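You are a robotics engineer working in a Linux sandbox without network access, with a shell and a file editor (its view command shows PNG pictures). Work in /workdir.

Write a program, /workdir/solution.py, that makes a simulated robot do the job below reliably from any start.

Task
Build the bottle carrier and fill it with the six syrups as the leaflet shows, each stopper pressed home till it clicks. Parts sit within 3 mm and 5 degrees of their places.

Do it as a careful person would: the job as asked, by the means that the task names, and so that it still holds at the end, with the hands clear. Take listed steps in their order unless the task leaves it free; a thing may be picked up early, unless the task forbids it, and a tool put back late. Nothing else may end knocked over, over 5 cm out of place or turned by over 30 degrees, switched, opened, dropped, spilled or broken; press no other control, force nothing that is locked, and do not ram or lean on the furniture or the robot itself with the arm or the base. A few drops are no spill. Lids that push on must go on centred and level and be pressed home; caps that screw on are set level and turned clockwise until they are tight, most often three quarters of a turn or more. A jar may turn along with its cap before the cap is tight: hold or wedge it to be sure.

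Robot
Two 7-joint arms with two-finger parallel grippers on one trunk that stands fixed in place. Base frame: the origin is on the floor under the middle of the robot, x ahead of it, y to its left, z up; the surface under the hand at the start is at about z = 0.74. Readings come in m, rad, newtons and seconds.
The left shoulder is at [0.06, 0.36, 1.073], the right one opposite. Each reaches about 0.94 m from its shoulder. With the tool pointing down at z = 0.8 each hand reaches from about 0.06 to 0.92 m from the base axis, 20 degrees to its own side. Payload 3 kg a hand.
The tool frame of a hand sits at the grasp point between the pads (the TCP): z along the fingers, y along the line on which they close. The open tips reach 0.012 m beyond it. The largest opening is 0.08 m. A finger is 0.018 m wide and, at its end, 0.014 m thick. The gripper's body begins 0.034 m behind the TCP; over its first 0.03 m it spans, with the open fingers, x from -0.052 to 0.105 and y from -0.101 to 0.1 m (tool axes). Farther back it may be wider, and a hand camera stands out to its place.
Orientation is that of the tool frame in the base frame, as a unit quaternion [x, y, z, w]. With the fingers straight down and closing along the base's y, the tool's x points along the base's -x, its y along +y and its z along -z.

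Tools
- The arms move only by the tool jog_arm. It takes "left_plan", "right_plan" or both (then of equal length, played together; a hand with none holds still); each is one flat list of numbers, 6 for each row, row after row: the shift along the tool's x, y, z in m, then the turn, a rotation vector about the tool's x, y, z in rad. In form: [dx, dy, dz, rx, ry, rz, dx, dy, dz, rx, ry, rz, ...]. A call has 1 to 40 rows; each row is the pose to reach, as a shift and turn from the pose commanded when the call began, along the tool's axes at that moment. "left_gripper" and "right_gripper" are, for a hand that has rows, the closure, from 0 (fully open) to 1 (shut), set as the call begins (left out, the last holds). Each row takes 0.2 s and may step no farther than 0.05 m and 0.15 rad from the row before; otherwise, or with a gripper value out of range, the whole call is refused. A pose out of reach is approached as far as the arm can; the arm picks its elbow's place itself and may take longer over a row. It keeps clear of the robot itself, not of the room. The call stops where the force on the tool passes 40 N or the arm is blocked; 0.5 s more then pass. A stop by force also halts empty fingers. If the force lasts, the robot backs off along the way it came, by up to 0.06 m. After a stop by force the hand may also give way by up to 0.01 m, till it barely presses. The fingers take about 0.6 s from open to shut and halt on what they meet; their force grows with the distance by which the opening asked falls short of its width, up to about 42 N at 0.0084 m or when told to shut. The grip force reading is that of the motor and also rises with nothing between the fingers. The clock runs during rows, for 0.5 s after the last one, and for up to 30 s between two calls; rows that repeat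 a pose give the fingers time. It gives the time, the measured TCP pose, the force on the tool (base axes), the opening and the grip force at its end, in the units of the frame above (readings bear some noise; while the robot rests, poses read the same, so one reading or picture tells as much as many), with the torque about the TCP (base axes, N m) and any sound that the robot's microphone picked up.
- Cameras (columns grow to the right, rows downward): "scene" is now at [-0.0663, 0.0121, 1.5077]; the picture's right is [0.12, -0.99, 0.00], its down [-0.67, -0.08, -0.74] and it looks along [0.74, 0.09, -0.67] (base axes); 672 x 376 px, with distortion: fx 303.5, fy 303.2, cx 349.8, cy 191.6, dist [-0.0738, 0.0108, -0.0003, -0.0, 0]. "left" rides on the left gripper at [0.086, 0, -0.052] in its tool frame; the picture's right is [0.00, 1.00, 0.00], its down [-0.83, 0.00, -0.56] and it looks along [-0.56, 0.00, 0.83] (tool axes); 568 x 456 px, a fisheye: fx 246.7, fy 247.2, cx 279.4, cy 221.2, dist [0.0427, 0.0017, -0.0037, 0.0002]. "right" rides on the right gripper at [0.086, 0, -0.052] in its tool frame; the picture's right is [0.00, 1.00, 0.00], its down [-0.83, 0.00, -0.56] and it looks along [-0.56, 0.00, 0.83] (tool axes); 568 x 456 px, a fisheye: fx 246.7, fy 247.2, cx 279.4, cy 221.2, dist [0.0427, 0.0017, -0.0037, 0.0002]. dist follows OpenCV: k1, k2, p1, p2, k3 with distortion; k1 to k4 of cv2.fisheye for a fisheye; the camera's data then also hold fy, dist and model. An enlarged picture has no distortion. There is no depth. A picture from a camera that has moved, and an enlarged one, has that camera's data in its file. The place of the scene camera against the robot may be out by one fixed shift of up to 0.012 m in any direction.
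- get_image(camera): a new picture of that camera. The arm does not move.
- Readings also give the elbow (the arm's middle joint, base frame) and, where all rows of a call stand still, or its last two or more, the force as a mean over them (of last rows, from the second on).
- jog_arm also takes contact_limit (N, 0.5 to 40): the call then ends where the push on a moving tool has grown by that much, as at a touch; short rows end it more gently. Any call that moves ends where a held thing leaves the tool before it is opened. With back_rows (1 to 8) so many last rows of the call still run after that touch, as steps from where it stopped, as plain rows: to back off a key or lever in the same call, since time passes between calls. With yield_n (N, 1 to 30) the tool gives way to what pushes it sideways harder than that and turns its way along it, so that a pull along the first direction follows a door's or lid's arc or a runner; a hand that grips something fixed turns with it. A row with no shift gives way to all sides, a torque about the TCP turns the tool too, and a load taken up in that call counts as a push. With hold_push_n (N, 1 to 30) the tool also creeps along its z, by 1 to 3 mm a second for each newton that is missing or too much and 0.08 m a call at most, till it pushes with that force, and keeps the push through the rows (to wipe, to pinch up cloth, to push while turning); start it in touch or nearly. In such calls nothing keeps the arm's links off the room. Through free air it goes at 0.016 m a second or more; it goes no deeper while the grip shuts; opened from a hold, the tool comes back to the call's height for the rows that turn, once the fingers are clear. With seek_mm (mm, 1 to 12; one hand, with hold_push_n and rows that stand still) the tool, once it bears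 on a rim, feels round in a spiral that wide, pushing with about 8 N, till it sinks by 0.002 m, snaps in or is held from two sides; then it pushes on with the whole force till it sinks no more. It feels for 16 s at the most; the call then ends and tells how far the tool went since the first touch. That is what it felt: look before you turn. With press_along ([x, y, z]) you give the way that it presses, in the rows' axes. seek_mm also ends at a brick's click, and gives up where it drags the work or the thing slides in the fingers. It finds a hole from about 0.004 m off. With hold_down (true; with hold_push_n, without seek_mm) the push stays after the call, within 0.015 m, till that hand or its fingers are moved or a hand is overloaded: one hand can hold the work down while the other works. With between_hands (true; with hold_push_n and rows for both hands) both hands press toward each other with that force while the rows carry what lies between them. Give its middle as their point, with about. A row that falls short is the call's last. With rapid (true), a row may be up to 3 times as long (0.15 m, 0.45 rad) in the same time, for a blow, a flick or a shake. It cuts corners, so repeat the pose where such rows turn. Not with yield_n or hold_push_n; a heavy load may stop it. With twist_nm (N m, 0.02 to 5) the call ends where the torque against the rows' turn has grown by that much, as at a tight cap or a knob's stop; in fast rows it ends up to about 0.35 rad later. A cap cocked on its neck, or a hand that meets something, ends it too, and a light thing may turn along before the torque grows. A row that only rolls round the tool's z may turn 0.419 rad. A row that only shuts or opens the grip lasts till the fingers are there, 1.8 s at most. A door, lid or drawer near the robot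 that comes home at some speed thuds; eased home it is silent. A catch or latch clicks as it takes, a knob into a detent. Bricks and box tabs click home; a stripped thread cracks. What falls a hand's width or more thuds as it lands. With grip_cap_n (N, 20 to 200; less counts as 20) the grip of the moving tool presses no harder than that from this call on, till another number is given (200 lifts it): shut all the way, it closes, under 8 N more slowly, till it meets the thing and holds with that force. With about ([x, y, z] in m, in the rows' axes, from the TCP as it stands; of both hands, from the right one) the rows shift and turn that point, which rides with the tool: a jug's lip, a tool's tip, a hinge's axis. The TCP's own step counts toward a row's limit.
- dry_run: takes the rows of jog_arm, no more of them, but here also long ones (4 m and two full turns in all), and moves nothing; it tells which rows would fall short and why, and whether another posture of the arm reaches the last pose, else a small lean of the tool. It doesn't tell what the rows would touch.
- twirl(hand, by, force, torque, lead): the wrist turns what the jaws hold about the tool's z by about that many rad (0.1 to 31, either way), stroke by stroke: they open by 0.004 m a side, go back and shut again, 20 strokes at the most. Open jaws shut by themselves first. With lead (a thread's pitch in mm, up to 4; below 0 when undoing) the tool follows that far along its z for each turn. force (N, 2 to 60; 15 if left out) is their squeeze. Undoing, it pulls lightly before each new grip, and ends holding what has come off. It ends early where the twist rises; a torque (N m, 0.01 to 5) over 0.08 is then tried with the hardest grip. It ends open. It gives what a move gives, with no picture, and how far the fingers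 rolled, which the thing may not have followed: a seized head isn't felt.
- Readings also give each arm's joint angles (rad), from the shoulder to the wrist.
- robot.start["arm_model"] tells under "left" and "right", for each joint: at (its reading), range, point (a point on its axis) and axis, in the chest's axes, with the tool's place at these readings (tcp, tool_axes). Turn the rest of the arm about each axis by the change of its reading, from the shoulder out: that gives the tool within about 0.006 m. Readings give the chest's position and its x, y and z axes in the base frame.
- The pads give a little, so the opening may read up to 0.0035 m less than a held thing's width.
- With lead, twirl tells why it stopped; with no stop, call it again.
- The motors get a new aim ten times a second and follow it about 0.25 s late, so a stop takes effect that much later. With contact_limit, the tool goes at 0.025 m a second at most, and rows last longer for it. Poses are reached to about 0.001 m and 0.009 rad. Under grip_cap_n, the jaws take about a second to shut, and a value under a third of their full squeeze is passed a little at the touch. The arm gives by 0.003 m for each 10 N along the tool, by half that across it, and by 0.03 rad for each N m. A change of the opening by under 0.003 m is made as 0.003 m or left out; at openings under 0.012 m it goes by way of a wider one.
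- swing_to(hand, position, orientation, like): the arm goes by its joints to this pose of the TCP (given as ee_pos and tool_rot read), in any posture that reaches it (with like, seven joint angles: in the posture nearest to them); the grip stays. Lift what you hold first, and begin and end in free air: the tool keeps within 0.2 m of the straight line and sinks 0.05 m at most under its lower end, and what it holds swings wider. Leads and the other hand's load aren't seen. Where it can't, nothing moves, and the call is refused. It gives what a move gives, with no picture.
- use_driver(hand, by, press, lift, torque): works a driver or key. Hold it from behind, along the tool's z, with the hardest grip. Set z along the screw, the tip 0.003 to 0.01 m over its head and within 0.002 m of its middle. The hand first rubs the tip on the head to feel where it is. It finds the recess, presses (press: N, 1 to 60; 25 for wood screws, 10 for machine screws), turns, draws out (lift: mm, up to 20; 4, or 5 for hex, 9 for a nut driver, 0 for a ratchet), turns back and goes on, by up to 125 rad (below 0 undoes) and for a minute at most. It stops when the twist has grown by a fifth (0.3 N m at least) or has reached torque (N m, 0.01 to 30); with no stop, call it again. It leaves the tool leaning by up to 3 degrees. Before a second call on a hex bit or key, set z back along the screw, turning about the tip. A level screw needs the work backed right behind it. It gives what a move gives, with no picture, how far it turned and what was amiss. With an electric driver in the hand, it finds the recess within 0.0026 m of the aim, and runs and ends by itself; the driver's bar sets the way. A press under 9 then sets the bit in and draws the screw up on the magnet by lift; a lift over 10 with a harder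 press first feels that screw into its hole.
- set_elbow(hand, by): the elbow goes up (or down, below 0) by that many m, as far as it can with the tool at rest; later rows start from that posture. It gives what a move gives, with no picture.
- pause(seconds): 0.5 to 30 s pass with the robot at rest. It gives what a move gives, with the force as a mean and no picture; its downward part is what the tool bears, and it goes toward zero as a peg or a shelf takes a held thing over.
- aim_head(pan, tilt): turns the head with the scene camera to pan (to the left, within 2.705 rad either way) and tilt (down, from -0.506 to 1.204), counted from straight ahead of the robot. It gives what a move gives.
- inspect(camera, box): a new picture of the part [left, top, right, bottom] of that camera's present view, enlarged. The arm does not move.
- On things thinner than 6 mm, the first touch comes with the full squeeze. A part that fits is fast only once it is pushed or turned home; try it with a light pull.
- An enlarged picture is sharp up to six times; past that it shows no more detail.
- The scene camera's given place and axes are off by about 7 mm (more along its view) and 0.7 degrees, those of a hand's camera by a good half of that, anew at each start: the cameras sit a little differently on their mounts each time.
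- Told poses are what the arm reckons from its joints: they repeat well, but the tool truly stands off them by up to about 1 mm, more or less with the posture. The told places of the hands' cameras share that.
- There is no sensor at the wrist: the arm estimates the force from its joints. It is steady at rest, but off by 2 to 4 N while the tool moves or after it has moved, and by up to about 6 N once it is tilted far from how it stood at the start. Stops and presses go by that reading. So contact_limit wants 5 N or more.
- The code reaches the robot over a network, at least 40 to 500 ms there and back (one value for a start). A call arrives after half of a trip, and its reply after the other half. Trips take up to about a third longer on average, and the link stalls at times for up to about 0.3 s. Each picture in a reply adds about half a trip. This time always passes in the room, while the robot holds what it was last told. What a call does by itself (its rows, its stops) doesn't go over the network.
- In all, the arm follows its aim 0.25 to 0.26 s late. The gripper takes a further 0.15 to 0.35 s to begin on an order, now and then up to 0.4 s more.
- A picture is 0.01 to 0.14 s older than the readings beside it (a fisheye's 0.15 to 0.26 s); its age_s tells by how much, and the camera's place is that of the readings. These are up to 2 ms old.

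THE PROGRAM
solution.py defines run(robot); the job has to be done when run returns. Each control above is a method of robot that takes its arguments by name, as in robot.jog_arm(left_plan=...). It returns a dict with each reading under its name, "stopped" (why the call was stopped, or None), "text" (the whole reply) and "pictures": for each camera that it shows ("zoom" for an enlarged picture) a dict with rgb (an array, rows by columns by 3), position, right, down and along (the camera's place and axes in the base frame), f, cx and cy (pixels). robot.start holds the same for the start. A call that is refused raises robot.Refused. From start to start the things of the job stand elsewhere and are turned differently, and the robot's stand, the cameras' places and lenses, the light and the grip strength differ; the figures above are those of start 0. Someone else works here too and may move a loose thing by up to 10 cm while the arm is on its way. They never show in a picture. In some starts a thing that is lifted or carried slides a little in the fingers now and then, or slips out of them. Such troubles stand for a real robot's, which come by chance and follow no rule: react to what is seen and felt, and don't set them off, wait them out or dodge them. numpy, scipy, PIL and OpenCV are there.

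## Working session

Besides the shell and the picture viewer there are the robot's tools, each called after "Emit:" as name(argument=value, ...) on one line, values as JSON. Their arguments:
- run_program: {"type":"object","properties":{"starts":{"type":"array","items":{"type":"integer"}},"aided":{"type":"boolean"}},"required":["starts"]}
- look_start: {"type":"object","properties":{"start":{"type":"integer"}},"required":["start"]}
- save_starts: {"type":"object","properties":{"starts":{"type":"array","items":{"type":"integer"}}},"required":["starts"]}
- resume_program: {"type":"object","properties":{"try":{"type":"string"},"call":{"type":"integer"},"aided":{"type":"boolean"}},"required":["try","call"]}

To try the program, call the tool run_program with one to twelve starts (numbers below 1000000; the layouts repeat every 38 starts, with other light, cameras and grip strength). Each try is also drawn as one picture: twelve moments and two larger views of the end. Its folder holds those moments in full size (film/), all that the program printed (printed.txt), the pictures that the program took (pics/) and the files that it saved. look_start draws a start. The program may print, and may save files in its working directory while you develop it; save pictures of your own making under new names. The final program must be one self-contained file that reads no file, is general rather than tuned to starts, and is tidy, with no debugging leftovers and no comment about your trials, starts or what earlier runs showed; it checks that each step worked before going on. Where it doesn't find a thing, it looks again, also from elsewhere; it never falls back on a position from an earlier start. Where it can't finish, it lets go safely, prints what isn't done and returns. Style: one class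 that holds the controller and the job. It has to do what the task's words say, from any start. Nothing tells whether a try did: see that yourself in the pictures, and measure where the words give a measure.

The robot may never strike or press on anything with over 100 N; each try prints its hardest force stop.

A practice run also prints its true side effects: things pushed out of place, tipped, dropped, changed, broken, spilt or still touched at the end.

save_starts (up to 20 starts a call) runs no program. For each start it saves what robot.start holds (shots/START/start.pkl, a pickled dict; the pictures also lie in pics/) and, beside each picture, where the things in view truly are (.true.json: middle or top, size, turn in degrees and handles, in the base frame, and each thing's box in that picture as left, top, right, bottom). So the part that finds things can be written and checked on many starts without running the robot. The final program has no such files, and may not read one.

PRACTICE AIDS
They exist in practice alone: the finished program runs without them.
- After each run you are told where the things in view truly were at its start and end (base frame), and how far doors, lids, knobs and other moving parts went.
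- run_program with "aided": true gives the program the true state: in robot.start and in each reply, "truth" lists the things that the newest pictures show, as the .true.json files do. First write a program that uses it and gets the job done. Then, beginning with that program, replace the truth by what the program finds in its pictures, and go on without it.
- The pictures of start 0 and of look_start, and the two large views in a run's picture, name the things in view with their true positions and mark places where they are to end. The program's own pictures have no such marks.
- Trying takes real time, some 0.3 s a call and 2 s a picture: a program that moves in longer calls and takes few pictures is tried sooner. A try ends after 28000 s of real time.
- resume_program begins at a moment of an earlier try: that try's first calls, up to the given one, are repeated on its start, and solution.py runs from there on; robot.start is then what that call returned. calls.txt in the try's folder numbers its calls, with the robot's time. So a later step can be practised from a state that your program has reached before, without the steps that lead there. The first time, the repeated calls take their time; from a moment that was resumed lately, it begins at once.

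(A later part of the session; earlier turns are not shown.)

```bash
cd /workdir && cat src/e_grasps.py src/c_vision.py
```

```text
# ------------------------------------------------------------------------------------ grasps
# A grasp is the tool's pose in the frame of the part. The fingers close along the part's y; they
# point along its x at a slope of 0 degrees, and along the way in at 90 degrees.

SLACK = 10 * MM
ROD_LEFT = 0.012
ROD_HOLE = (0, 0, 0.218)
ELBOW_OUT = [-1.7, 0.73, 1.9, 2.2, -0.66, 1.27]


def grasp(x, z, slope, width, cost=0.0, facing=1, y=0.0):
    angle = np.radians(slope)
    tool = axes(np.multiply((x, y, z), MM), (np.cos(angle), 0, -np.sin(angle)),
                facing * np.array([np.sin(angle), 0, np.cos(angle)]))
    return Record(pose=tool, width=width * MM, cost=cost, slope=angle)


def tip_depth(lean):
    """How far the lowest corner of a leaning finger lies under the TCP, in mm."""
    return 12 * np.cos(np.radians(lean)) + 9 * abs(np.sin(np.radians(lean)))


def from_above(xs, tip, width, leans, y=0.0):
    """Grasps of a standing part that bring the finger tips down to the height tip."""
    return [grasp(x, tip + tip_depth(lean), 90 - lean, width, abs(lean) / 40 + abs(abs(x) - abs(xs[0])) / 50, facing, y)
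            for x in xs for lean in leans for facing in ((1, -1) if lean < 15 else (1,))]


def from_beside(zs, tips, width, slopes, facings=(1,)):
    """Grasps of a lying part whose finger tips reach past its axis by tips, the first preferred."""
    return [grasp(tip - tip_depth(slope), z, slope, width,
                  abs(z - zs[0]) / 60 + abs(slope - slopes[0]) / 40 + (tips[0] - tip) / 12, facing)
            for z in zs for tip in tips for slope in slopes for facing in facings]


def fallen(z, width, slopes):
    """Shallow grasps of a small part that has fallen over, at that height on its axis."""
    return [grasp(-back * np.cos(np.radians(slope)), z + back * np.sin(np.radians(slope)), slope, width,
                  back / 5 + (1 - facing) / 4 + 2 * (slope < -50), facing) for slope in slopes for back in (7, 9.5) for facing in (1, -1)]


def by_its_ends(length, tips):
    """Grasps of a short lying part with the fingers on its two ends."""
    return [Record(pose=axes(((tip - 12) * MM, 0, length / 2 * MM), X, facing * Y), width=length * MM, cost=1.0, slope=0)
            for tip in tips for facing in (1, -1)]


def fitting(grasps, spins, mouths=(0,), push=0, passes=(), seat=None, aims=((0, 0, 0),) * 3, stages=None):
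    return Record(grasps=grasps, turns=[turn(Z, 2 * PI * i / spins) for i in range(spins)],
                  mouths=np.multiply(mouths, MM), push=push, passes=passes, seat=seat, aims=np.multiply(aims, MM),
                  stages=np.multiply(stages or [(mouths[0], 0)], MM))


# For each kind: the grasps with which it can be fitted, its symmetry, how far from home it enters
# each opening on its way (mm), the push that it may take (N), the grasps with which it can be
# handed over, and the cradle that it may lie in. A long part can't be rubbed into its opening, so
# it is aimed at one spot after another (mm outward, sideways and up); the socket of a post is
# bevelled on its inner side only.
FITTINGS = {
    "crate": fitting(from_above((0,), 34, 8, (0, 12, 22), 65) + from_above((0,), 34, 8, (0, 12, 22), -65), 2),
    "long divider": fitting(from_above((0, -16, 16, -52, 52), 46, 6, (12, 22, 32)), 2, (52,), 10),
    "short divider": fitting(from_above((-26, 26, -44, 44), 47, 6, (12, 22, 32)), 2, (72, 52, 36), 10),
    "bottle": fitting(from_above((0,), 134, 26, (0, 10, 18)), 16, (72, 52), 8, stages=[(72, 5), (0, 0)]),
    "stopper": fitting(from_above((0,), 15.5, 28, (0, 12, 20, 28, 36, 44)) + fallen(22, 28, (40, 20, 0)), 16, (15,), 28,
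                       (), cylinder(17, (0, 7.5))),
    "post": fitting(from_beside((205, 195), (10, 5.2), 50, (20, 14)), 2, (52,), 10,
                    from_beside((120, 140, 100, 160, 80, 60), (5.2,), 50, (0, -12, 12, -24), (1, -1)),
                    aims=[(out, 0, 0) for out in (-1.1, -1.9, -0.4, -2.7, -1.2, 0.4)]),
    "peg": fitting(from_beside((41,), (14, 8, 4.2), 18, (27, 23)), 24, (20, 12), 12,
                   from_beside((8,), (14, 8), 8, (0,), (1, -1)), block((5, 17), (-14, 14), (21, 47))),
    "rod": fitting(from_beside((238,), (14, 7), 16, (16,)), 24, (235, 27), 8, (),
                   union(block((0, 20), (-14, 14), (29, 41)), block((0, 20), (-14, 14), (209, 221))),
                   [(0, 2.4 * k, k) for k in (0, -1, 1, -1.8, 1.8)] + [(0, 1, -1.5), (0, -1, 1.5)],
                   [(235, 35), (27, ROD_LEFT / MM)]),
}
# The grasps with which a part that has fallen awkwardly can at least be moved.
RESCUES = {"stopper": fallen(22, 28, (20, 0, -20)) + fallen(5, 18, (-25, -45, -70, -90)) + by_its_ends(29, (7, 4)),
           "peg": by_its_ends(48, (7, 4, 2)) + from_beside((34, 41, 27), (7, 4, 2), 18, (0,)) + from_beside((8, 2), (7, 3), 8, (0,))}


def variants(kind, where):
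    """The poses in which a part of this kind looks the same as at where."""
    if SHAPES[kind].profile is not None:
        where = axes(where[:3, 3], where[:3, 2], X if abs(where[2, 2]) > 0.7 else -Z)
    ends = [where, where @ end_for_end(kind)][:1 + (kind == "rod")]
    return [end @ spin for end in ends for spin in FITTINGS[kind].turns]


def arm_cost(hand, tool):
    """Grows as the arm nears the end of its reach or of its wrist's range, and as the tool leans."""
    if stretch(hand, tool) > 0.713 or tool[2, 2] > 0.2:
        return np.inf
    twist = abs(tool_coords(hand, tool)[5] - middle_twist(hand, tool))
    return (np.inf if twist > 2.85 else (twist / 2.7) ** 4 / 2 + 1.5 * abs(tool[2, 1])
            + max(0.0, stretch(hand, tool) - 0.64) ** 2 / 0.05 ** 2)


def room_cost(hand, tool, width, obstacles):
    """Grows as the open hand or the forearm comes near an obstacle."""
    fingers = clearance(obstacles, apply(tool, finger_points(width + SLACK)), 0.004)
    if fingers < 0.3 * MM:
        return np.inf
    body = clearance(obstacles, apply(tool, HAND_POINTS), 0.015)
    if body < 0.003:
        return np.inf
    forearm = clearance(obstacles, forearm_points(hand, tool), 0.04)
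    return np.inf if forearm < 0.005 else 0.5 * (1 - fingers / 0.004) + (1 - body / 0.015) + 1.5 * (1 - forearm / 0.04)


def best_stance(hand, poses, held, obstacles, bound=np.inf):
    """Cost and part's pose of the best way to hold a part at one of poses, if under the bound."""
    best = bound, None
    for cost, i in sorted((arm_cost(hand, where @ held.pose), i) for i, where in enumerate(poses)):
        if cost >= best[0]:
            break
        tool = poses[i] @ held.pose
        bend, roll = wrist_angles(hand, tool)
        if bend > 0.5 * tool[2, 2] and abs(roll) < 2.72:
            cost += room_cost(hand, tool, held.width, obstacles)
            best = (cost, poses[i]) if cost < best[0] else best
    return best if best[1] is not None else (np.inf, None)


def facing_pose(giver, given, taken, place):
    """Pose of an upright part between two facing hands, with the giver's TCP at place."""
    tilt = (taken.slope - given.slope) / 2
    where = axes((0, 0, 0), Z, -SIDE[giver] * Y) @ turn(Y, tilt)
    return pose(place - apply(where, given.pose[:3, 3])) @ where


# ------------------------------------------------------------------------------------ vision

BINS = 8


def project(view, points):
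    local = apply(inv(view.camera), points)
    return view.f * local[..., :2] / np.maximum(local[..., 2:], 1e-3) + view.centre


def sample(image, pixels):
    pixels = pixels.astype(np.float32)
    return cv2.remap(image, pixels[..., 0], pixels[..., 1], cv2.INTER_LINEAR, borderMode=cv2.BORDER_REPLICATE)


def direction_bins(normals):
    return np.round(np.arctan2(normals[..., 1], normals[..., 0]) * BINS / PI).astype(int) % BINS


def gradients(image):
    """Slopes across and down in the most telling colour, and a mask for each edge direction."""
    across, down = (cv2.Sobel(image, cv2.CV_32F, *order) for order in ((1, 0), (0, 1)))
    best = (across ** 2 + down ** 2).argmax(2)[..., None]
    across, down = (np.take_along_axis(slope, best, 2)[..., 0] for slope in (across, down))
    angle = np.arctan2(down, across) * BINS / PI % BINS
    return across, down, [np.abs(np.abs(angle - i) - BINS / 2) > BINS / 2 - 0.9 for i in range(BINS)]


def edge_distances(image, least):
    """For each direction, how far every pixel is from an edge of that direction."""
    across, down, masks = gradients(image)
    edges = cv2.Canny((8 * across).astype(np.int16), (8 * down).astype(np.int16),
                      32 * least, 56 * least, L2gradient=True) > 0
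    return np.array([cv2.distanceTransform((~(edges & mask)).astype(np.uint8), cv2.DIST_L2, 3) for mask in masks])


def make_view(picture, camera, hands, gains=1.0):
    """An enlarged picture with its camera's pose; hands are the solids that may block the sight."""
    image = cv2.GaussianBlur((picture["rgb"] * gains).astype(np.float32), (0, 0), 0.9)
    grain = np.percentile(np.abs(image[2:] - image[:-2]).max(2), 35)
    least = max(2.2, 3.0 * grain)
    return Record(image=image, camera=camera, f=picture["f"], hands=hands, least=least,
                  centre=np.array([picture["cx"], picture["cy"]]), distances=edge_distances(image, least))


def fisheye_box(lens, camera, points, margin):
    """The box in the picture of a hand camera that holds the points."""
    local = apply(inv(camera), points)
    angle = np.minimum(np.arctan2(norm(local[:, :2], axis=1), local[:, 2]), 0.95)
    radius = angle * np.polyval([*lens["dist"][::-1], 1], angle ** 2)
    pixels = lens["f"] * radius[:, None] * unit(local[:, :2]) + (lens["cx"], lens["cy"])
    size = np.array(lens["rgb"].shape[1::-1])
    low = np.clip(pixels.min(0) - margin, 0, size - 40)
    return [int(value) for value in (*low, *np.clip(pixels.max(0) + margin, low + 40, size))]


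def visible_edges(model, where, view, others):
    """Points of the model's edges that the view shows, their pixels, and the edges' normals there."""
    eye = apply(inv(where), view.camera[:3, 3])
    edges = model.edges if model.profile is None else np.vstack([model.edges, limbs(model.profile, eye)])
    facing = (edges[:, 2:] * unit(eye - edges[:, :1])).sum(2)
    shown = facing.max(1) > 0.02 if model.creases else (facing.max(1) > 0.003) & (facing.min(1) < 0.003)
    edges = moved(edges[shown], where)
    pixels = project(view, edges[:, 0])
    along = project(view, edges[:, 0] + edges[:, 1] * MM) - pixels
    scale = view.f * MM / norm(edges[:, 0] - view.camera[:3, 3], axis=1)
    keep = (pixels > 4).all(1) & (pixels < np.array(view.image.shape[1::-1]) - 5).all(1)
    keep &= norm(along, axis=1) > 0.15 * scale
    keep &= ~hidden_by(union(placed(model.solids, where), view.hands, *others), edges[:, 0], view.camera[:3, 3])
    return edges[keep, 0], pixels[keep], unit(along[keep])[:, ::-1] * (1, -1)


def pixel_slopes(view, points, pivot):
    """How the pixels of points move with a shift along, and a turn about, each axis of pivot."""
    arms = points - pivot[:3, 3]
    motions = [np.broadcast_to(axis, arms.shape) for axis in pivot[:3, :3].T]
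    motions += [np.cross(axis, arms) for axis in pivot[:3, :3].T]
    return (project(view, points + 1e-5 * np.array(motions)) - project(view, points)).transpose(1, 2, 0) / 1e-5


def nearest_edges(view, pixels, normals, reach):
    """Offset along each normal of the best edge within reach pixels, and that edge's strength."""
    steps = np.arange(-reach - 1.5, reach + 1.6, 0.5)
    track = pixels[:, None] + steps[:, None] * normals[:, None]
    sideways = (normals[:, ::-1] * (1, -1))[:, None]
    colours = sum(sample(view.image, track + k * sideways) for k in (-1.5, 0, 1.5)) / 3
    slope = norm(colours[:, 4:] - colours[:, :-4], axis=2)
    before, at, after, steps = slope[:, :-2], slope[:, 1:-1], slope[:, 2:], steps[3:-3]
    peaks = np.where((at >= before) & (at > after), at, 0)
    best = np.arange(len(pixels)), (np.sqrt(peaks) * np.exp(-0.7 * (steps / reach) ** 2)).argmax(1)
    bend = np.minimum(before[best] - 2 * at[best] + after[best], -1e-6)
    return steps[best[1]] + np.clip(0.25 * (before[best] - after[best]) / bend, -0.25, 0.25), peaks[best]


def coarse_step(sights, pivot, spread):
    """Annealed random search for the motion that lays the most model edges on picture edges."""
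    slopes = [pixel_slopes(view, points, pivot) * spread for view, points, _, _ in sights]
    across = np.vstack([np.einsum("nij,ni->nj", slope, sight[3]) for slope, sight in zip(slopes, sights)])
    information = across.T @ across / len(across)
    random = np.random.default_rng(0)
    trials = random.normal(size=(1200, 6)) * random.uniform(0.3, 1.3, (1200, 1))
    trials[0] = 0
    for width in np.geomspace(max(2.5, 0.25 * np.sqrt(np.trace(information))), 1.5, 6):
        score = -0.004 * len(across) * (trials ** 2).sum(1)
        for (view, _, pixels, normals), slope in zip(sights, slopes):
            spots = (pixels + 0.5 + (trials @ slope.reshape(-1, 6).T).reshape(len(trials), -1, 2)).astype(int)
            spots = np.clip(spots, 0, np.array(view.image.shape[1::-1]) - 1)
            gaps = view.distances[direction_bins(normals), spots[..., 1], spots[..., 0]]
            score += (1 / (1 + (gaps / width) ** 2)).sum(1)
        best = trials[np.argsort(-score)[:25]]
        scatter = np.linalg.cholesky(inv(information / width ** 2 + 1.5 * np.eye(6)))
        noise = random.normal(size=(500, 6)) @ scatter.T * random.uniform(0.1, 0.8, (500, 1))
        trials = np.vstack([best, np.repeat(best, 20, 0) + noise])
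    return best[0] * spread


def fit(model, guess, views, spread, pivot=None, others=(), search=True):
    """Pose of the model that suits the views, and the share of its visible edges that was found.

    spread tells how far the guess may be out along and about the axes of pivot, which is by
    default a level frame at the middle of the model.
    """
    pivot = pose(apply(guess, model.middle)) if pivot is None else pivot
    spread, motion, where, share = np.array(spread, float), np.zeros(6), guess, 0.0
    for reach in ((None,) if search else ()) + (4, 3, 2, 2):
        sights = [(view, *visible_edges(model, where, view, others)) for view in views]
        sights = [sight for sight in sights if len(sight[1])]
        if sum(len(sight[1]) for sight in sights) < 12:
            return where, 0.0
        if reach is None:
            motion = coarse_step(sights, pivot, spread)
        else:
            frame = pivot @ pose(motion[:3])
            slopes = np.vstack([np.einsum("nij,ni->nj", pixel_slopes(view, points, frame), normals)
                                for view, points, _, normals in sights]) * spread
            offsets, strengths = np.hstack([np.array(nearest_edges(view, pixels, normals, reach)) / [[1], [view.least]]
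                                            for view, _, pixels, normals in sights])
            trust = np.clip((strengths - 1) / 3, 0, 1) * min(1.0, 60 / len(offsets)) / 0.5 ** 2
            step = np.zeros(6)
            for _ in range(4):
                weights = trust / (1 + ((offsets - slopes @ step) / (0.35 * reach)) ** 2) ** 2
                step = np.linalg.solve(slopes.T * weights @ slopes + np.eye(6),
                                       slopes.T * weights @ offsets - motion / spread)
            motion = motion + step * spread
            share = np.mean((np.abs(offsets - slopes @ step) < 1.2) & (strengths > 1.3))
        where = pivot @ pose(motion[:3], motion[3:]) @ inv(pivot) @ guess
    return where, share
```

```bash
cd /workdir && cat dev/dbg.py dev/res.py dev/_probe.py dev/sub.py; ls runs | tail -30
```

```text
# ---- development layer
import pickle, time, json, builtins, traceback, copy
np.set_printoptions(precision=4, suppress=True, linewidth=200)
LOGF = open('log.txt', 'w')
def log(*a):
    builtins.print(*a, file=LOGF, flush=True)
def print(*a):
    if not (a[0].startswith('Not done') and SPY.nd): builtins.print(*a, f'@{SPY.n}')
    SPY.nd |= a[0].startswith('Not done'); log('!!', *a)
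def fmt(T): return f"{(T[:3,3]*1000).round(1)}{(rotvec_of(T)*1000).round(0)}".replace('  ', ' ')
SPY = Record(near=None, nd=False, n=0, truth=None, clock=0, views=[], fits=[], states={}, reads=[])
class Spy:
    def __init__(s, robot): s.r = robot; s.start = robot.start; SPY.truth = robot.start.get('truth')
    def __getattr__(s, name):
        f = getattr(s.r, name)
        if name == 'Refused': return f
        def g(**k):
            r = f(**k); SPY.n += 1; SPY.truth = r.get('truth', SPY.truth); SPY.clock = r.get('clock', SPY.clock)
            if name != 'inspect': SPY.reads.append(dict({a: b for a, b in r.items() if a not in ('pictures', 'text', 'truth', 'arm_model')}, n=SPY.n, name=name, moved=[h for h in HANDS if h + '_plan' in k or k.get('hand') == h]))
            if name in ('set_elbow', 'swing_to'):
                h = k['hand']; T = pose(r[h+'_ee_pos'], Rotation.from_quat(r[h+'_tool_rot']).as_rotvec())
                sw = min(np.arange(-2, 2.4, .02), key=lambda a: norm(arm_posture(h, T, a)[0] - r[h+'_elbow']))
                log(f"#{SPY.n} t{SPY.clock} {h[0]} {name} {k.get('by', 0):.3f} -> swivel {np.degrees(sw):.0f} {r[h+'_ee_pos']} q{r[h+'_joint angles']}", r['stopped'] or '', *[l for l in r['text'].split('\n') if l and not l.startswith(('clock', 'left', 'right', 'chest', 'head', 'truth'))])
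            if name == 'jog_arm':
                for h in HANDS:
                    if h + '_plan' in k:
                        o = {a.replace('contact_limit', 'cl').replace(h + '_gripper', 'g'): round(b, 2) if isinstance(b, float) else b for a, b in k.items() if 'plan' not in a and 'along' not in a}
                        known = ('clock', 'left', 'right', 'chest', 'head', 'truth')
                        extra = [l.replace('the force on the tool changed by as much as was asked', 'TOUCH').split('; the commanded')[0] for l in r['text'].split('\n') if l and not l.startswith(known)]
                        log(f"#{SPY.n} t{SPY.clock} {h[0]} n{len(k[h+'_plan'])//6} {r[h+'_ee_pos']} F{r[h+'_force']} g{r[h+'_finger_gap']*1000:.1f}/{r[h+'_finger_force']}".replace(', ', ' '), o or '', *extra)
            return r
        return g
_make_view, _fit = make_view, fit
def make_view(picture, camera, hands, gains=1.0):
    v = _make_view(picture, camera, hands, gains); v.n = len(SPY.views)
    SPY.views.append(dict(picture={k: picture[k] for k in ('f', 'cx', 'cy')}, camera=camera, hands=hands, gains=gains, call=SPY.n))
    return v
def fit(model, guess, views, spread, pivot=None, others=(), search=True):
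    where, share = _fit(model, guess, views, spread, pivot, others, search)
    who = [f.name for f in traceback.extract_stack()]
    if 'find_parts' not in who and 'calibrate' not in who and 'survey' not in who:
        kind = next(k for k, m in SHAPES.items() if m is model)
        SPY.fits.append(dict(kind=kind, guess=guess, views=[v.n for v in views], spread=spread, pivot=pivot, others=union(*others) if others else None, where=where, share=share))
        P = pose(apply(guess, model.middle)) if pivot is None else pivot
        line = f"   fit{len(SPY.fits)-1} {kind} {'side ' if 'side_view' in who else '' if 'sight_rod' in who else 'in hand ' if pivot is not None else ''}{share:.2f} d{fmt(inv(P) @ where @ inv(guess) @ P)}"
        if 'sight' not in who and 'sight_load' not in who: log(line)
        elif SPY.near is None: SPY.near = line, share
        else: log(line + ' FAR' if share > SPY.near[1] + (0.03 if 'sight' in who else 0.12) else SPY.near[0]); SPY.near = None
    return where, share
def traced(name):
    f = getattr(Builder, name)
    def g(self, *a, **k):
        if name in ('place_crate', 'fill'):
            SPY.states[SPY.n] = copy.deepcopy({k: v for k, v in vars(self).items() if k not in ('robot', 'lenses')}); SPY.states[SPY.n]['readings'].pop('pictures', None); SPY.states[SPY.n]['lenses'] = self.lenses
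        d = [getattr(x, 'kind', x if isinstance(x, str) else '') for x in a]
        if name == 'pick': p = a[0]; d = [p.hand, p.part.kind, f'cost {p.cost:.2f} slope {np.degrees(p.held.slope):.0f}', (p.held.pose[:3, 3] * 1000).round(1), tool_coords(p.hand, p.start @ p.held.pose).round(2), f'stretch {stretch(p.hand, p.start @ p.held.pose):.3f}']
        log('==', name, f'@{SPY.n}', *d)
        r = f(self, *a, **k)
        if name == 'survey': log('  ', *[f"{p.kind[:5]}{(middle_of(p)*1000).round().astype(int)}{p.match*p.score**.5:.2f}" for p in self.parts])
        return r
    setattr(Builder, name, g)
for _n in ('survey', 'place_crate', 'watch', 'pick', 'hand_over', 'insert', 'fill', 'put_down', 'press', 'review', 'carry_crate', 'drag_clear'):
    if hasattr(Builder, _n): traced(_n)
def verdict(b):
    T = b.robot.get_image(camera='scene').get('truth')
    if not T: return
    T = T['things'] if isinstance(T, dict) else T
    c = next(t for t in T if 'crate' in t['name']); C = pose(np.array(c['centre']) - Z * .03, Z * np.radians(c['yaw']))
    if C[1, 0] < 0: C = C @ turn(Z, PI)
    out = []
    for t in T:
        S = [s for s in b.slots if s.kind in t['name'] and not s.on and (s.kind != 'bottle' or s.colour in t['name'])]
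        if S:
            e = min((apply(inv(C), t['centre']) - apply(s.place, SHAPES[s.kind].middle) + Z * .0025 * (s.kind == 'bottle') for s in S), key=norm) * 1000
            out.append(f"{S[0].kind[:2]}{norm(e):.1f}" + (str(e.round(1)) if norm(e) > 1.9 else ''))
    log('TRUE', *out)
def finish(b):
    try: verdict(b)
    except Exception: log(traceback.format_exc())
    for p in b.parts:
        if p.kind != 'tray' and b.crate is not None: log('end', p.kind, fmt(inv(b.crate.pose) @ p.pose))
    pickle.dump(dict(views=SPY.views, fits=SPY.fits, states=SPY.states, reads=SPY.reads), open('views.pkl', 'wb'))
def run(robot):
    b = Builder(Spy(robot))
    try: job(b)
    except Exception: log(traceback.format_exc()); builtins.print(traceback.format_exc()[-400:])
    finish(b)
def job(b): b.build()
# python3 dev/res.py RUN CALL [code] : builds solution.py that goes on from the state saved at that call
import sys,pickle,base64,glob,os,subprocess,json,zlib
sys.path.insert(0,'/workdir/dev')
from show import *
run=sys.argv[1]
if '_' not in run: run=os.path.basename(sorted(glob.glob(f'/workdir/runs/{int(run):03d}_*'))[0])
d=pickle.load(open(f'/workdir/runs/{run}/views.pkl','rb'))
if len(sys.argv)<3: print({k:sum(s.part is not None for s in v['slots']) for k,v in d['states'].items()}); sys.exit()
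st=d['states'][int(sys.argv[2])]
if 'lenses' not in st: st['lenses']=pickle.load(open(f"/workdir/shots/{run.split('start')[1]}/start.pkl",'rb'))['pictures']
st['lenses']={h:{k:(np.zeros(v.shape,np.uint8) if k=='rgb' else v) for k,v in st['lenses'][h].items()} for h in HANDS}
st['readings'].pop('pictures',None)
st.setdefault('seats',[placed(FITTINGS[p.kind].seat, variants(p.kind, p.pose)[0]) for p in d['states'][min(d['states'])]['parts'] if p.kind!='tray' and FITTINGS[p.kind].seat and middle_of(p)[2]>TABLE+.016])
open('/workdir/dev/_res.py','w').write(f'''
import base64, zlib
def run(robot):
    b = Builder.__new__(Builder); vars(b).update(pickle.loads(zlib.decompress(base64.b64decode({base64.b64encode(zlib.compress(pickle.dumps(st)))!r}))))
    b.robot = Spy(robot); vars(b).setdefault('clicks', 0); vars(b).setdefault('failed_grasps', []); SPY.n = {sys.argv[2]}
    for s, t in zip(b.slots, leaflet()):
        for k, v in vars(t).items():
            if k not in ('on', 'part', 'locked'): setattr(s, k, v)
    try:
        {sys.argv[3] if len(sys.argv)>3 else '[b.fill(s) for s in b.open_slots()]'}
    except Exception: log(traceback.format_exc()); builtins.print(traceback.format_exc()[-300:])
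    finish(b)
''')
subprocess.run(['/workdir/build.sh','dev/dbg.py',*os.environ.get('EXTRA','').split(),'dev/_res.py']); print(run,sys.argv[2])
def probe(b):
    sl = b.open_slots()[0]; held = b.fetch(sl); part = b.loads['right']; ft = FITTINGS['rod']
    b.approach(sl, part, held, ft.mouths[0] + 0.02); b.enter(sl, *ft.stages[0]); mouth, end = ft.stages[1]
    for a in [(0,0),(-2.4,1),(2.4,-1),(-2.4,1),(-4.3,1.8),(-2.4,1),(0,0),(4.3,-1.8),(1,1.5),(-1,-1.5),(-2.4,1),(0,0)]:
        b.line_up(sl, mouth, np.array([a[0],0,a[1]])*MM)
        h = apply(b.bases(sl)[1].pose,(0,0,.218)); off = apply(part.pose,(0,0,0))-h
        ok = b.advance(sl, end)
        print(f"aim {a} tip {(off*1000).round(1)} {ok} h{b.height_in(sl,part)*1000:.1f} F{b.force('right')} crate {(b.crate.pose[:2,3]*1000).round(1)}")
        b.withdraw(sl, mouth)
    b.enter(sl, mouth, end); b.release('right'); b.settle(sl, part, held)
def sub(f,a,b,n=1):
    f='/workdir/'+(f if '/' in f else [x for x in __import__('glob').glob('src/*.py',root_dir='/workdir') if x.startswith('src/'+f)][0])
    s=open(f).read(); assert s.count(a)>=1,(f,a); assert n!=1 or s.count(a)==1,('many',f,a); open(f,'w').write(s.replace(a,b))

def cut(f,a,b,new):
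    import glob
    f=[x for x in glob.glob('/workdir/src/*.py') if x.startswith('/workdir/src/'+f)][0]
    s=open(f).read(); i=s.index(a); j=s.index(b,i) if b else len(s); open(f,'w').write(s[:i]+new+s[j:])
018_start6
019_start0
019_start10
019_start15
019_start3
020_start10
021_start1
021_start2
021_start4
021_start5
021_start6
021_start7
022_start46
022_start47
022_start49
022_start5
022_start50
022_start51
022_start52
022_start6
023_start0
024_start16
024_start51
025_start16
026_start49
027_start49
028_start49
029_start49
030_start49
031_start49
```

```bash
cd /workdir && cat src/d_search.py
```

```text
# ------------------------------------------------------------------------------------ search

CELL, LAYER, BORDER, OUTLINE = 1.5 * MM, 4 * MM, 150, 64
GRID = np.stack(np.meshgrid(np.arange(0.5, 1.02, CELL), np.arange(-0.66, 0.74, CELL)), -1)
WOOD = (190, 148, 88)
# Ranges of hue (degrees), saturation and brightness after the white balance.
COLOURS = {
    "teal": ((95, 210), (0.08, 1), (0, 9)), "grey": ((-60, 300), (0, 0.36), (0, 9)),
    "light wood": ((28, 52), (0.28, 0.75), (0.15, 9)), "dark wood": ((8, 31.5), (0.3, 0.85), (0, 0.95)),
    "raspberry": ((-30, 25), (0.45, 1), (0, 9)), "quince": ((28, 52), (0.55, 1), (0, 9)),
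    "mint": ((55, 130), (0.3, 1), (0, 9)),
}
SYRUPS = ("mint", "quince", "raspberry")


def standing(height, sweep):
    return [(shift(z=TABLE + height * MM), sweep)]


def lying(kind, heights, sweep, tilt=(0, 0, 0)):
    return [(pose((0, 0, TABLE + height * MM), tilt) @ turn(Y, PI / 2) @ pose(-SHAPES[kind].middle), sweep)
            for height in heights]


def sort(count, colours, rests, lean, sure=0.5):
    return Record(count=count, colours=colours, rests=rests, lean=lean, sure=sure)


# How many there are of each kind, their colours, the ways in which they rest with the angle
# through which each has to be tried, how far they may lean from those, and the merit from which
# a find is sure.
KINDS = {
    "crate": sort(1, ["teal"], standing(0, PI), 0.0015),
    "tray": sort(2, ["grey"], standing(-2, PI), 0.002, 0.35),
    "long divider": sort(1, ["light wood"], standing(4, PI), 0.03),
    "short divider": sort(2, ["light wood"], standing(4, PI), 0.03),
    "post": sort(2, ["light wood"], lying("post", (7, 22), PI) + lying("post", (18,), 2 * PI, X * 0.28)
                 + lying("post", (18,), 2 * PI, Y * 0.08), 0.12),
    "rod": sort(1, ["dark wood"], lying("rod", (10, 24), PI), 0.03),
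    "bottle": sort(6, SYRUPS, standing(4, 0), 0.005),
    "peg": sort(2, ["dark wood"], lying("peg", (11, 21), 2 * PI), 0.04),
    "stopper": sort(6, ["dark wood"], standing(4, 0) + [rest for tilt in (-0.7, -0.3, 0.1, 0.5, 1.2, 1.5)
                                                        for rest in lying("stopper", (18,), 2 * PI, Y * tilt)], 0.03),
}


def white_balance(views):
    """Gains that give the table's wood a standard colour."""
    colours = np.vstack([view.image[::4, ::4].reshape(-1, 3) for view in views])
    red, green, blue = (colours + 1).T
    wood = colours[(blue < 0.85 * green) & (green < 1.1 * red) & (green > 0.6 * red)]
    return WOOD / np.median(wood, axis=0)


def colour_masks(image):
    tones = cv2.cvtColor(image / 255, cv2.COLOR_RGB2HSV)
    tones[..., 0] -= 360 * (tones[..., 0] > 300)
    return {name: cv2.inRange(tones, *np.transpose(ranges).astype(float)) > 0 for name, ranges in COLOURS.items()}


def colour_of(kind, where, views, others):
    """The colour of its kind that the part shows most, and on what share of what is in sight."""
    points, pixels = apply(where, SHAPES[kind].core), [np.zeros((1, 3), np.float32)]
    for view in views:
        spots = project(view, points)
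        seen = ((spots > 0) & (spots < view.image.shape[1::-1])).all(1)
        seen &= ~hidden_by(union(view.hands, *others), points, view.camera[:3, 3])
        pixels.append(sample(view.image, spots[None])[0, seen])
    masks = colour_masks(np.vstack(pixels)[None])
    return max(((name, masks[name].mean()) for name in KINDS[kind].colours), key=lambda item: item[1])


def evidence(views, height):
    """How strongly the views show edges of each direction, then each colour, in a level plane."""
    total = np.zeros((BINS + len(COLOURS), *GRID.shape[:2]), np.float32)
    weights = np.full(GRID.shape[:2], 0.3, np.float32)
    for view in views:
        aside = GRID[:, :1, 1] - view.camera[1, 3]
        rows = slice(*np.flatnonzero(np.abs(aside) < 0.75 * (view.camera[2, 3] - height) + 0.05)[[0, -1]])
        pixels = project(view, np.dstack([GRID[rows], np.full(GRID[rows].shape[:2], height)]))
        inside = ((pixels > 3) & (pixels < np.array(view.image.shape[1::-1]) - 4)).all(2)
        weight = (inside / (1 + (aside[rows] / 0.2) ** 2)).astype(np.float32)
        image = sample(view.image, pixels)
        across, down, masks = gradients(image)
        contrast = (across ** 2 + down ** 2) / (cv2.blur(image[..., 1], (9, 9)) + 40) ** 2
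        edges = [cv2.dilate(contrast / (contrast + 0.08) * mask, np.ones((3, 3))) for mask in masks]
        total[:, rows] += weight * np.array([*edges, *colour_masks(image).values()])
        weights[rows] += weight
    return np.pad((255 * total / weights).astype(np.uint8), ((0, 0), (BORDER, BORDER), (BORDER, BORDER)))


def outline(model, rest):
    """Points and level normals of the edges that a resting model shows from straight above."""
    above = Record(camera=axes((0, 0, 4), -Z, X), f=3200, centre=np.array([500, 500]),
                   image=np.empty((1000, 1000, 0)), hands=TABLE_TOP)
    points, _, normals = visible_edges(model, rest, above, ())
    chosen = np.linspace(0, len(points) - 1, OUTLINE).astype(int)
    return points[chosen], normals[chosen] * (1, -1)


def likely_poses(kind, layer, count):
    """The poses on the table at which the views suit a part of that kind most, best first."""
    model, size, poses = SHAPES[kind], GRID.shape[:2], []
    best, choice = np.zeros(size, np.uint16), np.zeros(size, np.uint16)
    colours = [BINS + list(COLOURS).index(name) for name in KINDS[kind].colours]
    for rest, sweep in KINDS[kind].rests:
        points, normals = outline(model, rest)
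        core = apply(rest, model.core[:OUTLINE // 3])
        paint = layer(round(core[:, 2].mean() / LAYER))[colours].max(0)
        layers = [layer(round(z / LAYER)) for z in points[:, 2]]
        steps = max(1, int(sweep * norm(points[:, :2], axis=1).max() / 0.0045))
        for spin in (turn(Z, sweep * i / steps) for i in range(steps)):
            maps = [edges[i] for edges, i in zip(layers, direction_bins(normals @ spin[:2, :2].T))] + [paint] * len(core)
            score = np.zeros(size, np.uint16)
            for found, (x, y, _) in zip(maps, np.round(apply(spin, [*points, *core]) / CELL).astype(int) + BORDER):
                score += found[y:y + size[0], x:x + size[1]]
            choice[score > best] = len(poses)
            best = np.maximum(best, score)
            poses.append(spin @ rest)
    peaks = np.argwhere(best >= np.maximum(cv2.dilate(best, np.ones((11, 11))), 0.3 * 255 * OUTLINE))
    peaks = sorted(map(tuple, peaks), key=best.__getitem__, reverse=True)[:count]
    return [(best[peak] / 255 / 85, shift(*GRID[peak]) @ poses[choice[peak]]) for peak in peaks]


def end_for_end(kind):
    return pose(2 * SHAPES[kind].middle, X * PI)


def solids_of(parts):
    return [placed(SHAPES[part.kind].solids, part.pose) for part in parts]


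def middle_of(part):
    return apply(part.pose, SHAPES[part.kind].middle)


def corners_of(part):
    return apply(part.pose, SHAPES[part.kind].corners)


def surroundings(part):
    """The room in which a loose part may be by now, if someone has moved it."""
    corners = corners_of(part) / MM
    return block(*np.transpose([corners.min(0) - (100, 100, 0), corners.max(0) + (100, 100, 0)]))


def overlap(part, other):
    if (part.kind == "tray") != (other.kind == "tray"):
        return False
    inset = apply(part.pose, SHAPES[part.kind].points)
    inset += 0.1 * (middle_of(part) - inset)
    return np.mean(distance_to(solids_of([other])[0], inset) < 0.5 * MM) > 0.12


def measure(kind, guess, views, others, play):
    """The part that suits the views best near the guess, with a score of at most 1."""
    model, upright = SHAPES[kind], guess[2, 2] > 0.9
    lean = 0.2 if kind == "stopper" and not upright else KINDS[kind].lean
    spin = 1e-4 if upright and model.profile else play / norm(model.corners[0] - model.middle)
    where, share = fit(model, guess, views, (play, play, 0.001 + min(lean, 0.12) / 20, lean, lean, spin), others=others)
    where = shift(z=max(0.0, TABLE - apply(where, model.points)[:, 2].min())) @ where
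    colour, coloured = colour_of(kind, where, views, others)
    return Record(kind=kind, pose=where, colour=colour, share=share, score=share * min(1.0, coloured / 0.8))


def views_of(views, where):
    return [view for view in views if abs(view.camera[1, 3] - where[1, 3]) < 0.36]


def find_parts(views, known, former, doubts, bold):
    """The parts that the views show besides the known ones; if bold, also those that are not sure.

    They are sought all over the table and where the former ones were. What looks like one of the
    doubts counts for less.
    """
    def missing(kind):
        return KINDS[kind].count - sum(part.kind == kind for part in parts)

    def take(least):
        for part in sorted(found, key=lambda part: -part.merit):
            if missing(part.kind) and part.merit > least(part) and not any(overlap(part, other) for other in parts):
                parts.append(part)

    layer, parts, found = cache(lambda level: evidence(views, level * LAYER)), list(known), []
    for kind in filter(missing, KINDS):
        others = solids_of(part for part in parts if part.kind != "tray")
        guesses = [(part.match, part.pose) for part in former if part.kind == kind]
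        for match, guess in guesses + likely_poses(kind, layer, 2 * missing(kind) + 6):
            for variant in (np.eye(4), end_for_end(kind))[:1 + (kind == "post")]:
                part = measure(kind, guess @ variant, views_of(views, guess), others, 3 * MM)
                doubted = sum(doubt.kind == kind and overlap(part, doubt) for doubt in doubts)
                part.match, part.merit = match, match * part.score ** 0.5 * 0.85 ** doubted
                found.append(part)
        take(lambda part: KINDS[part.kind].sure)
    if bold:
        take(lambda part: 0.3)
    return parts[len(known):]
```

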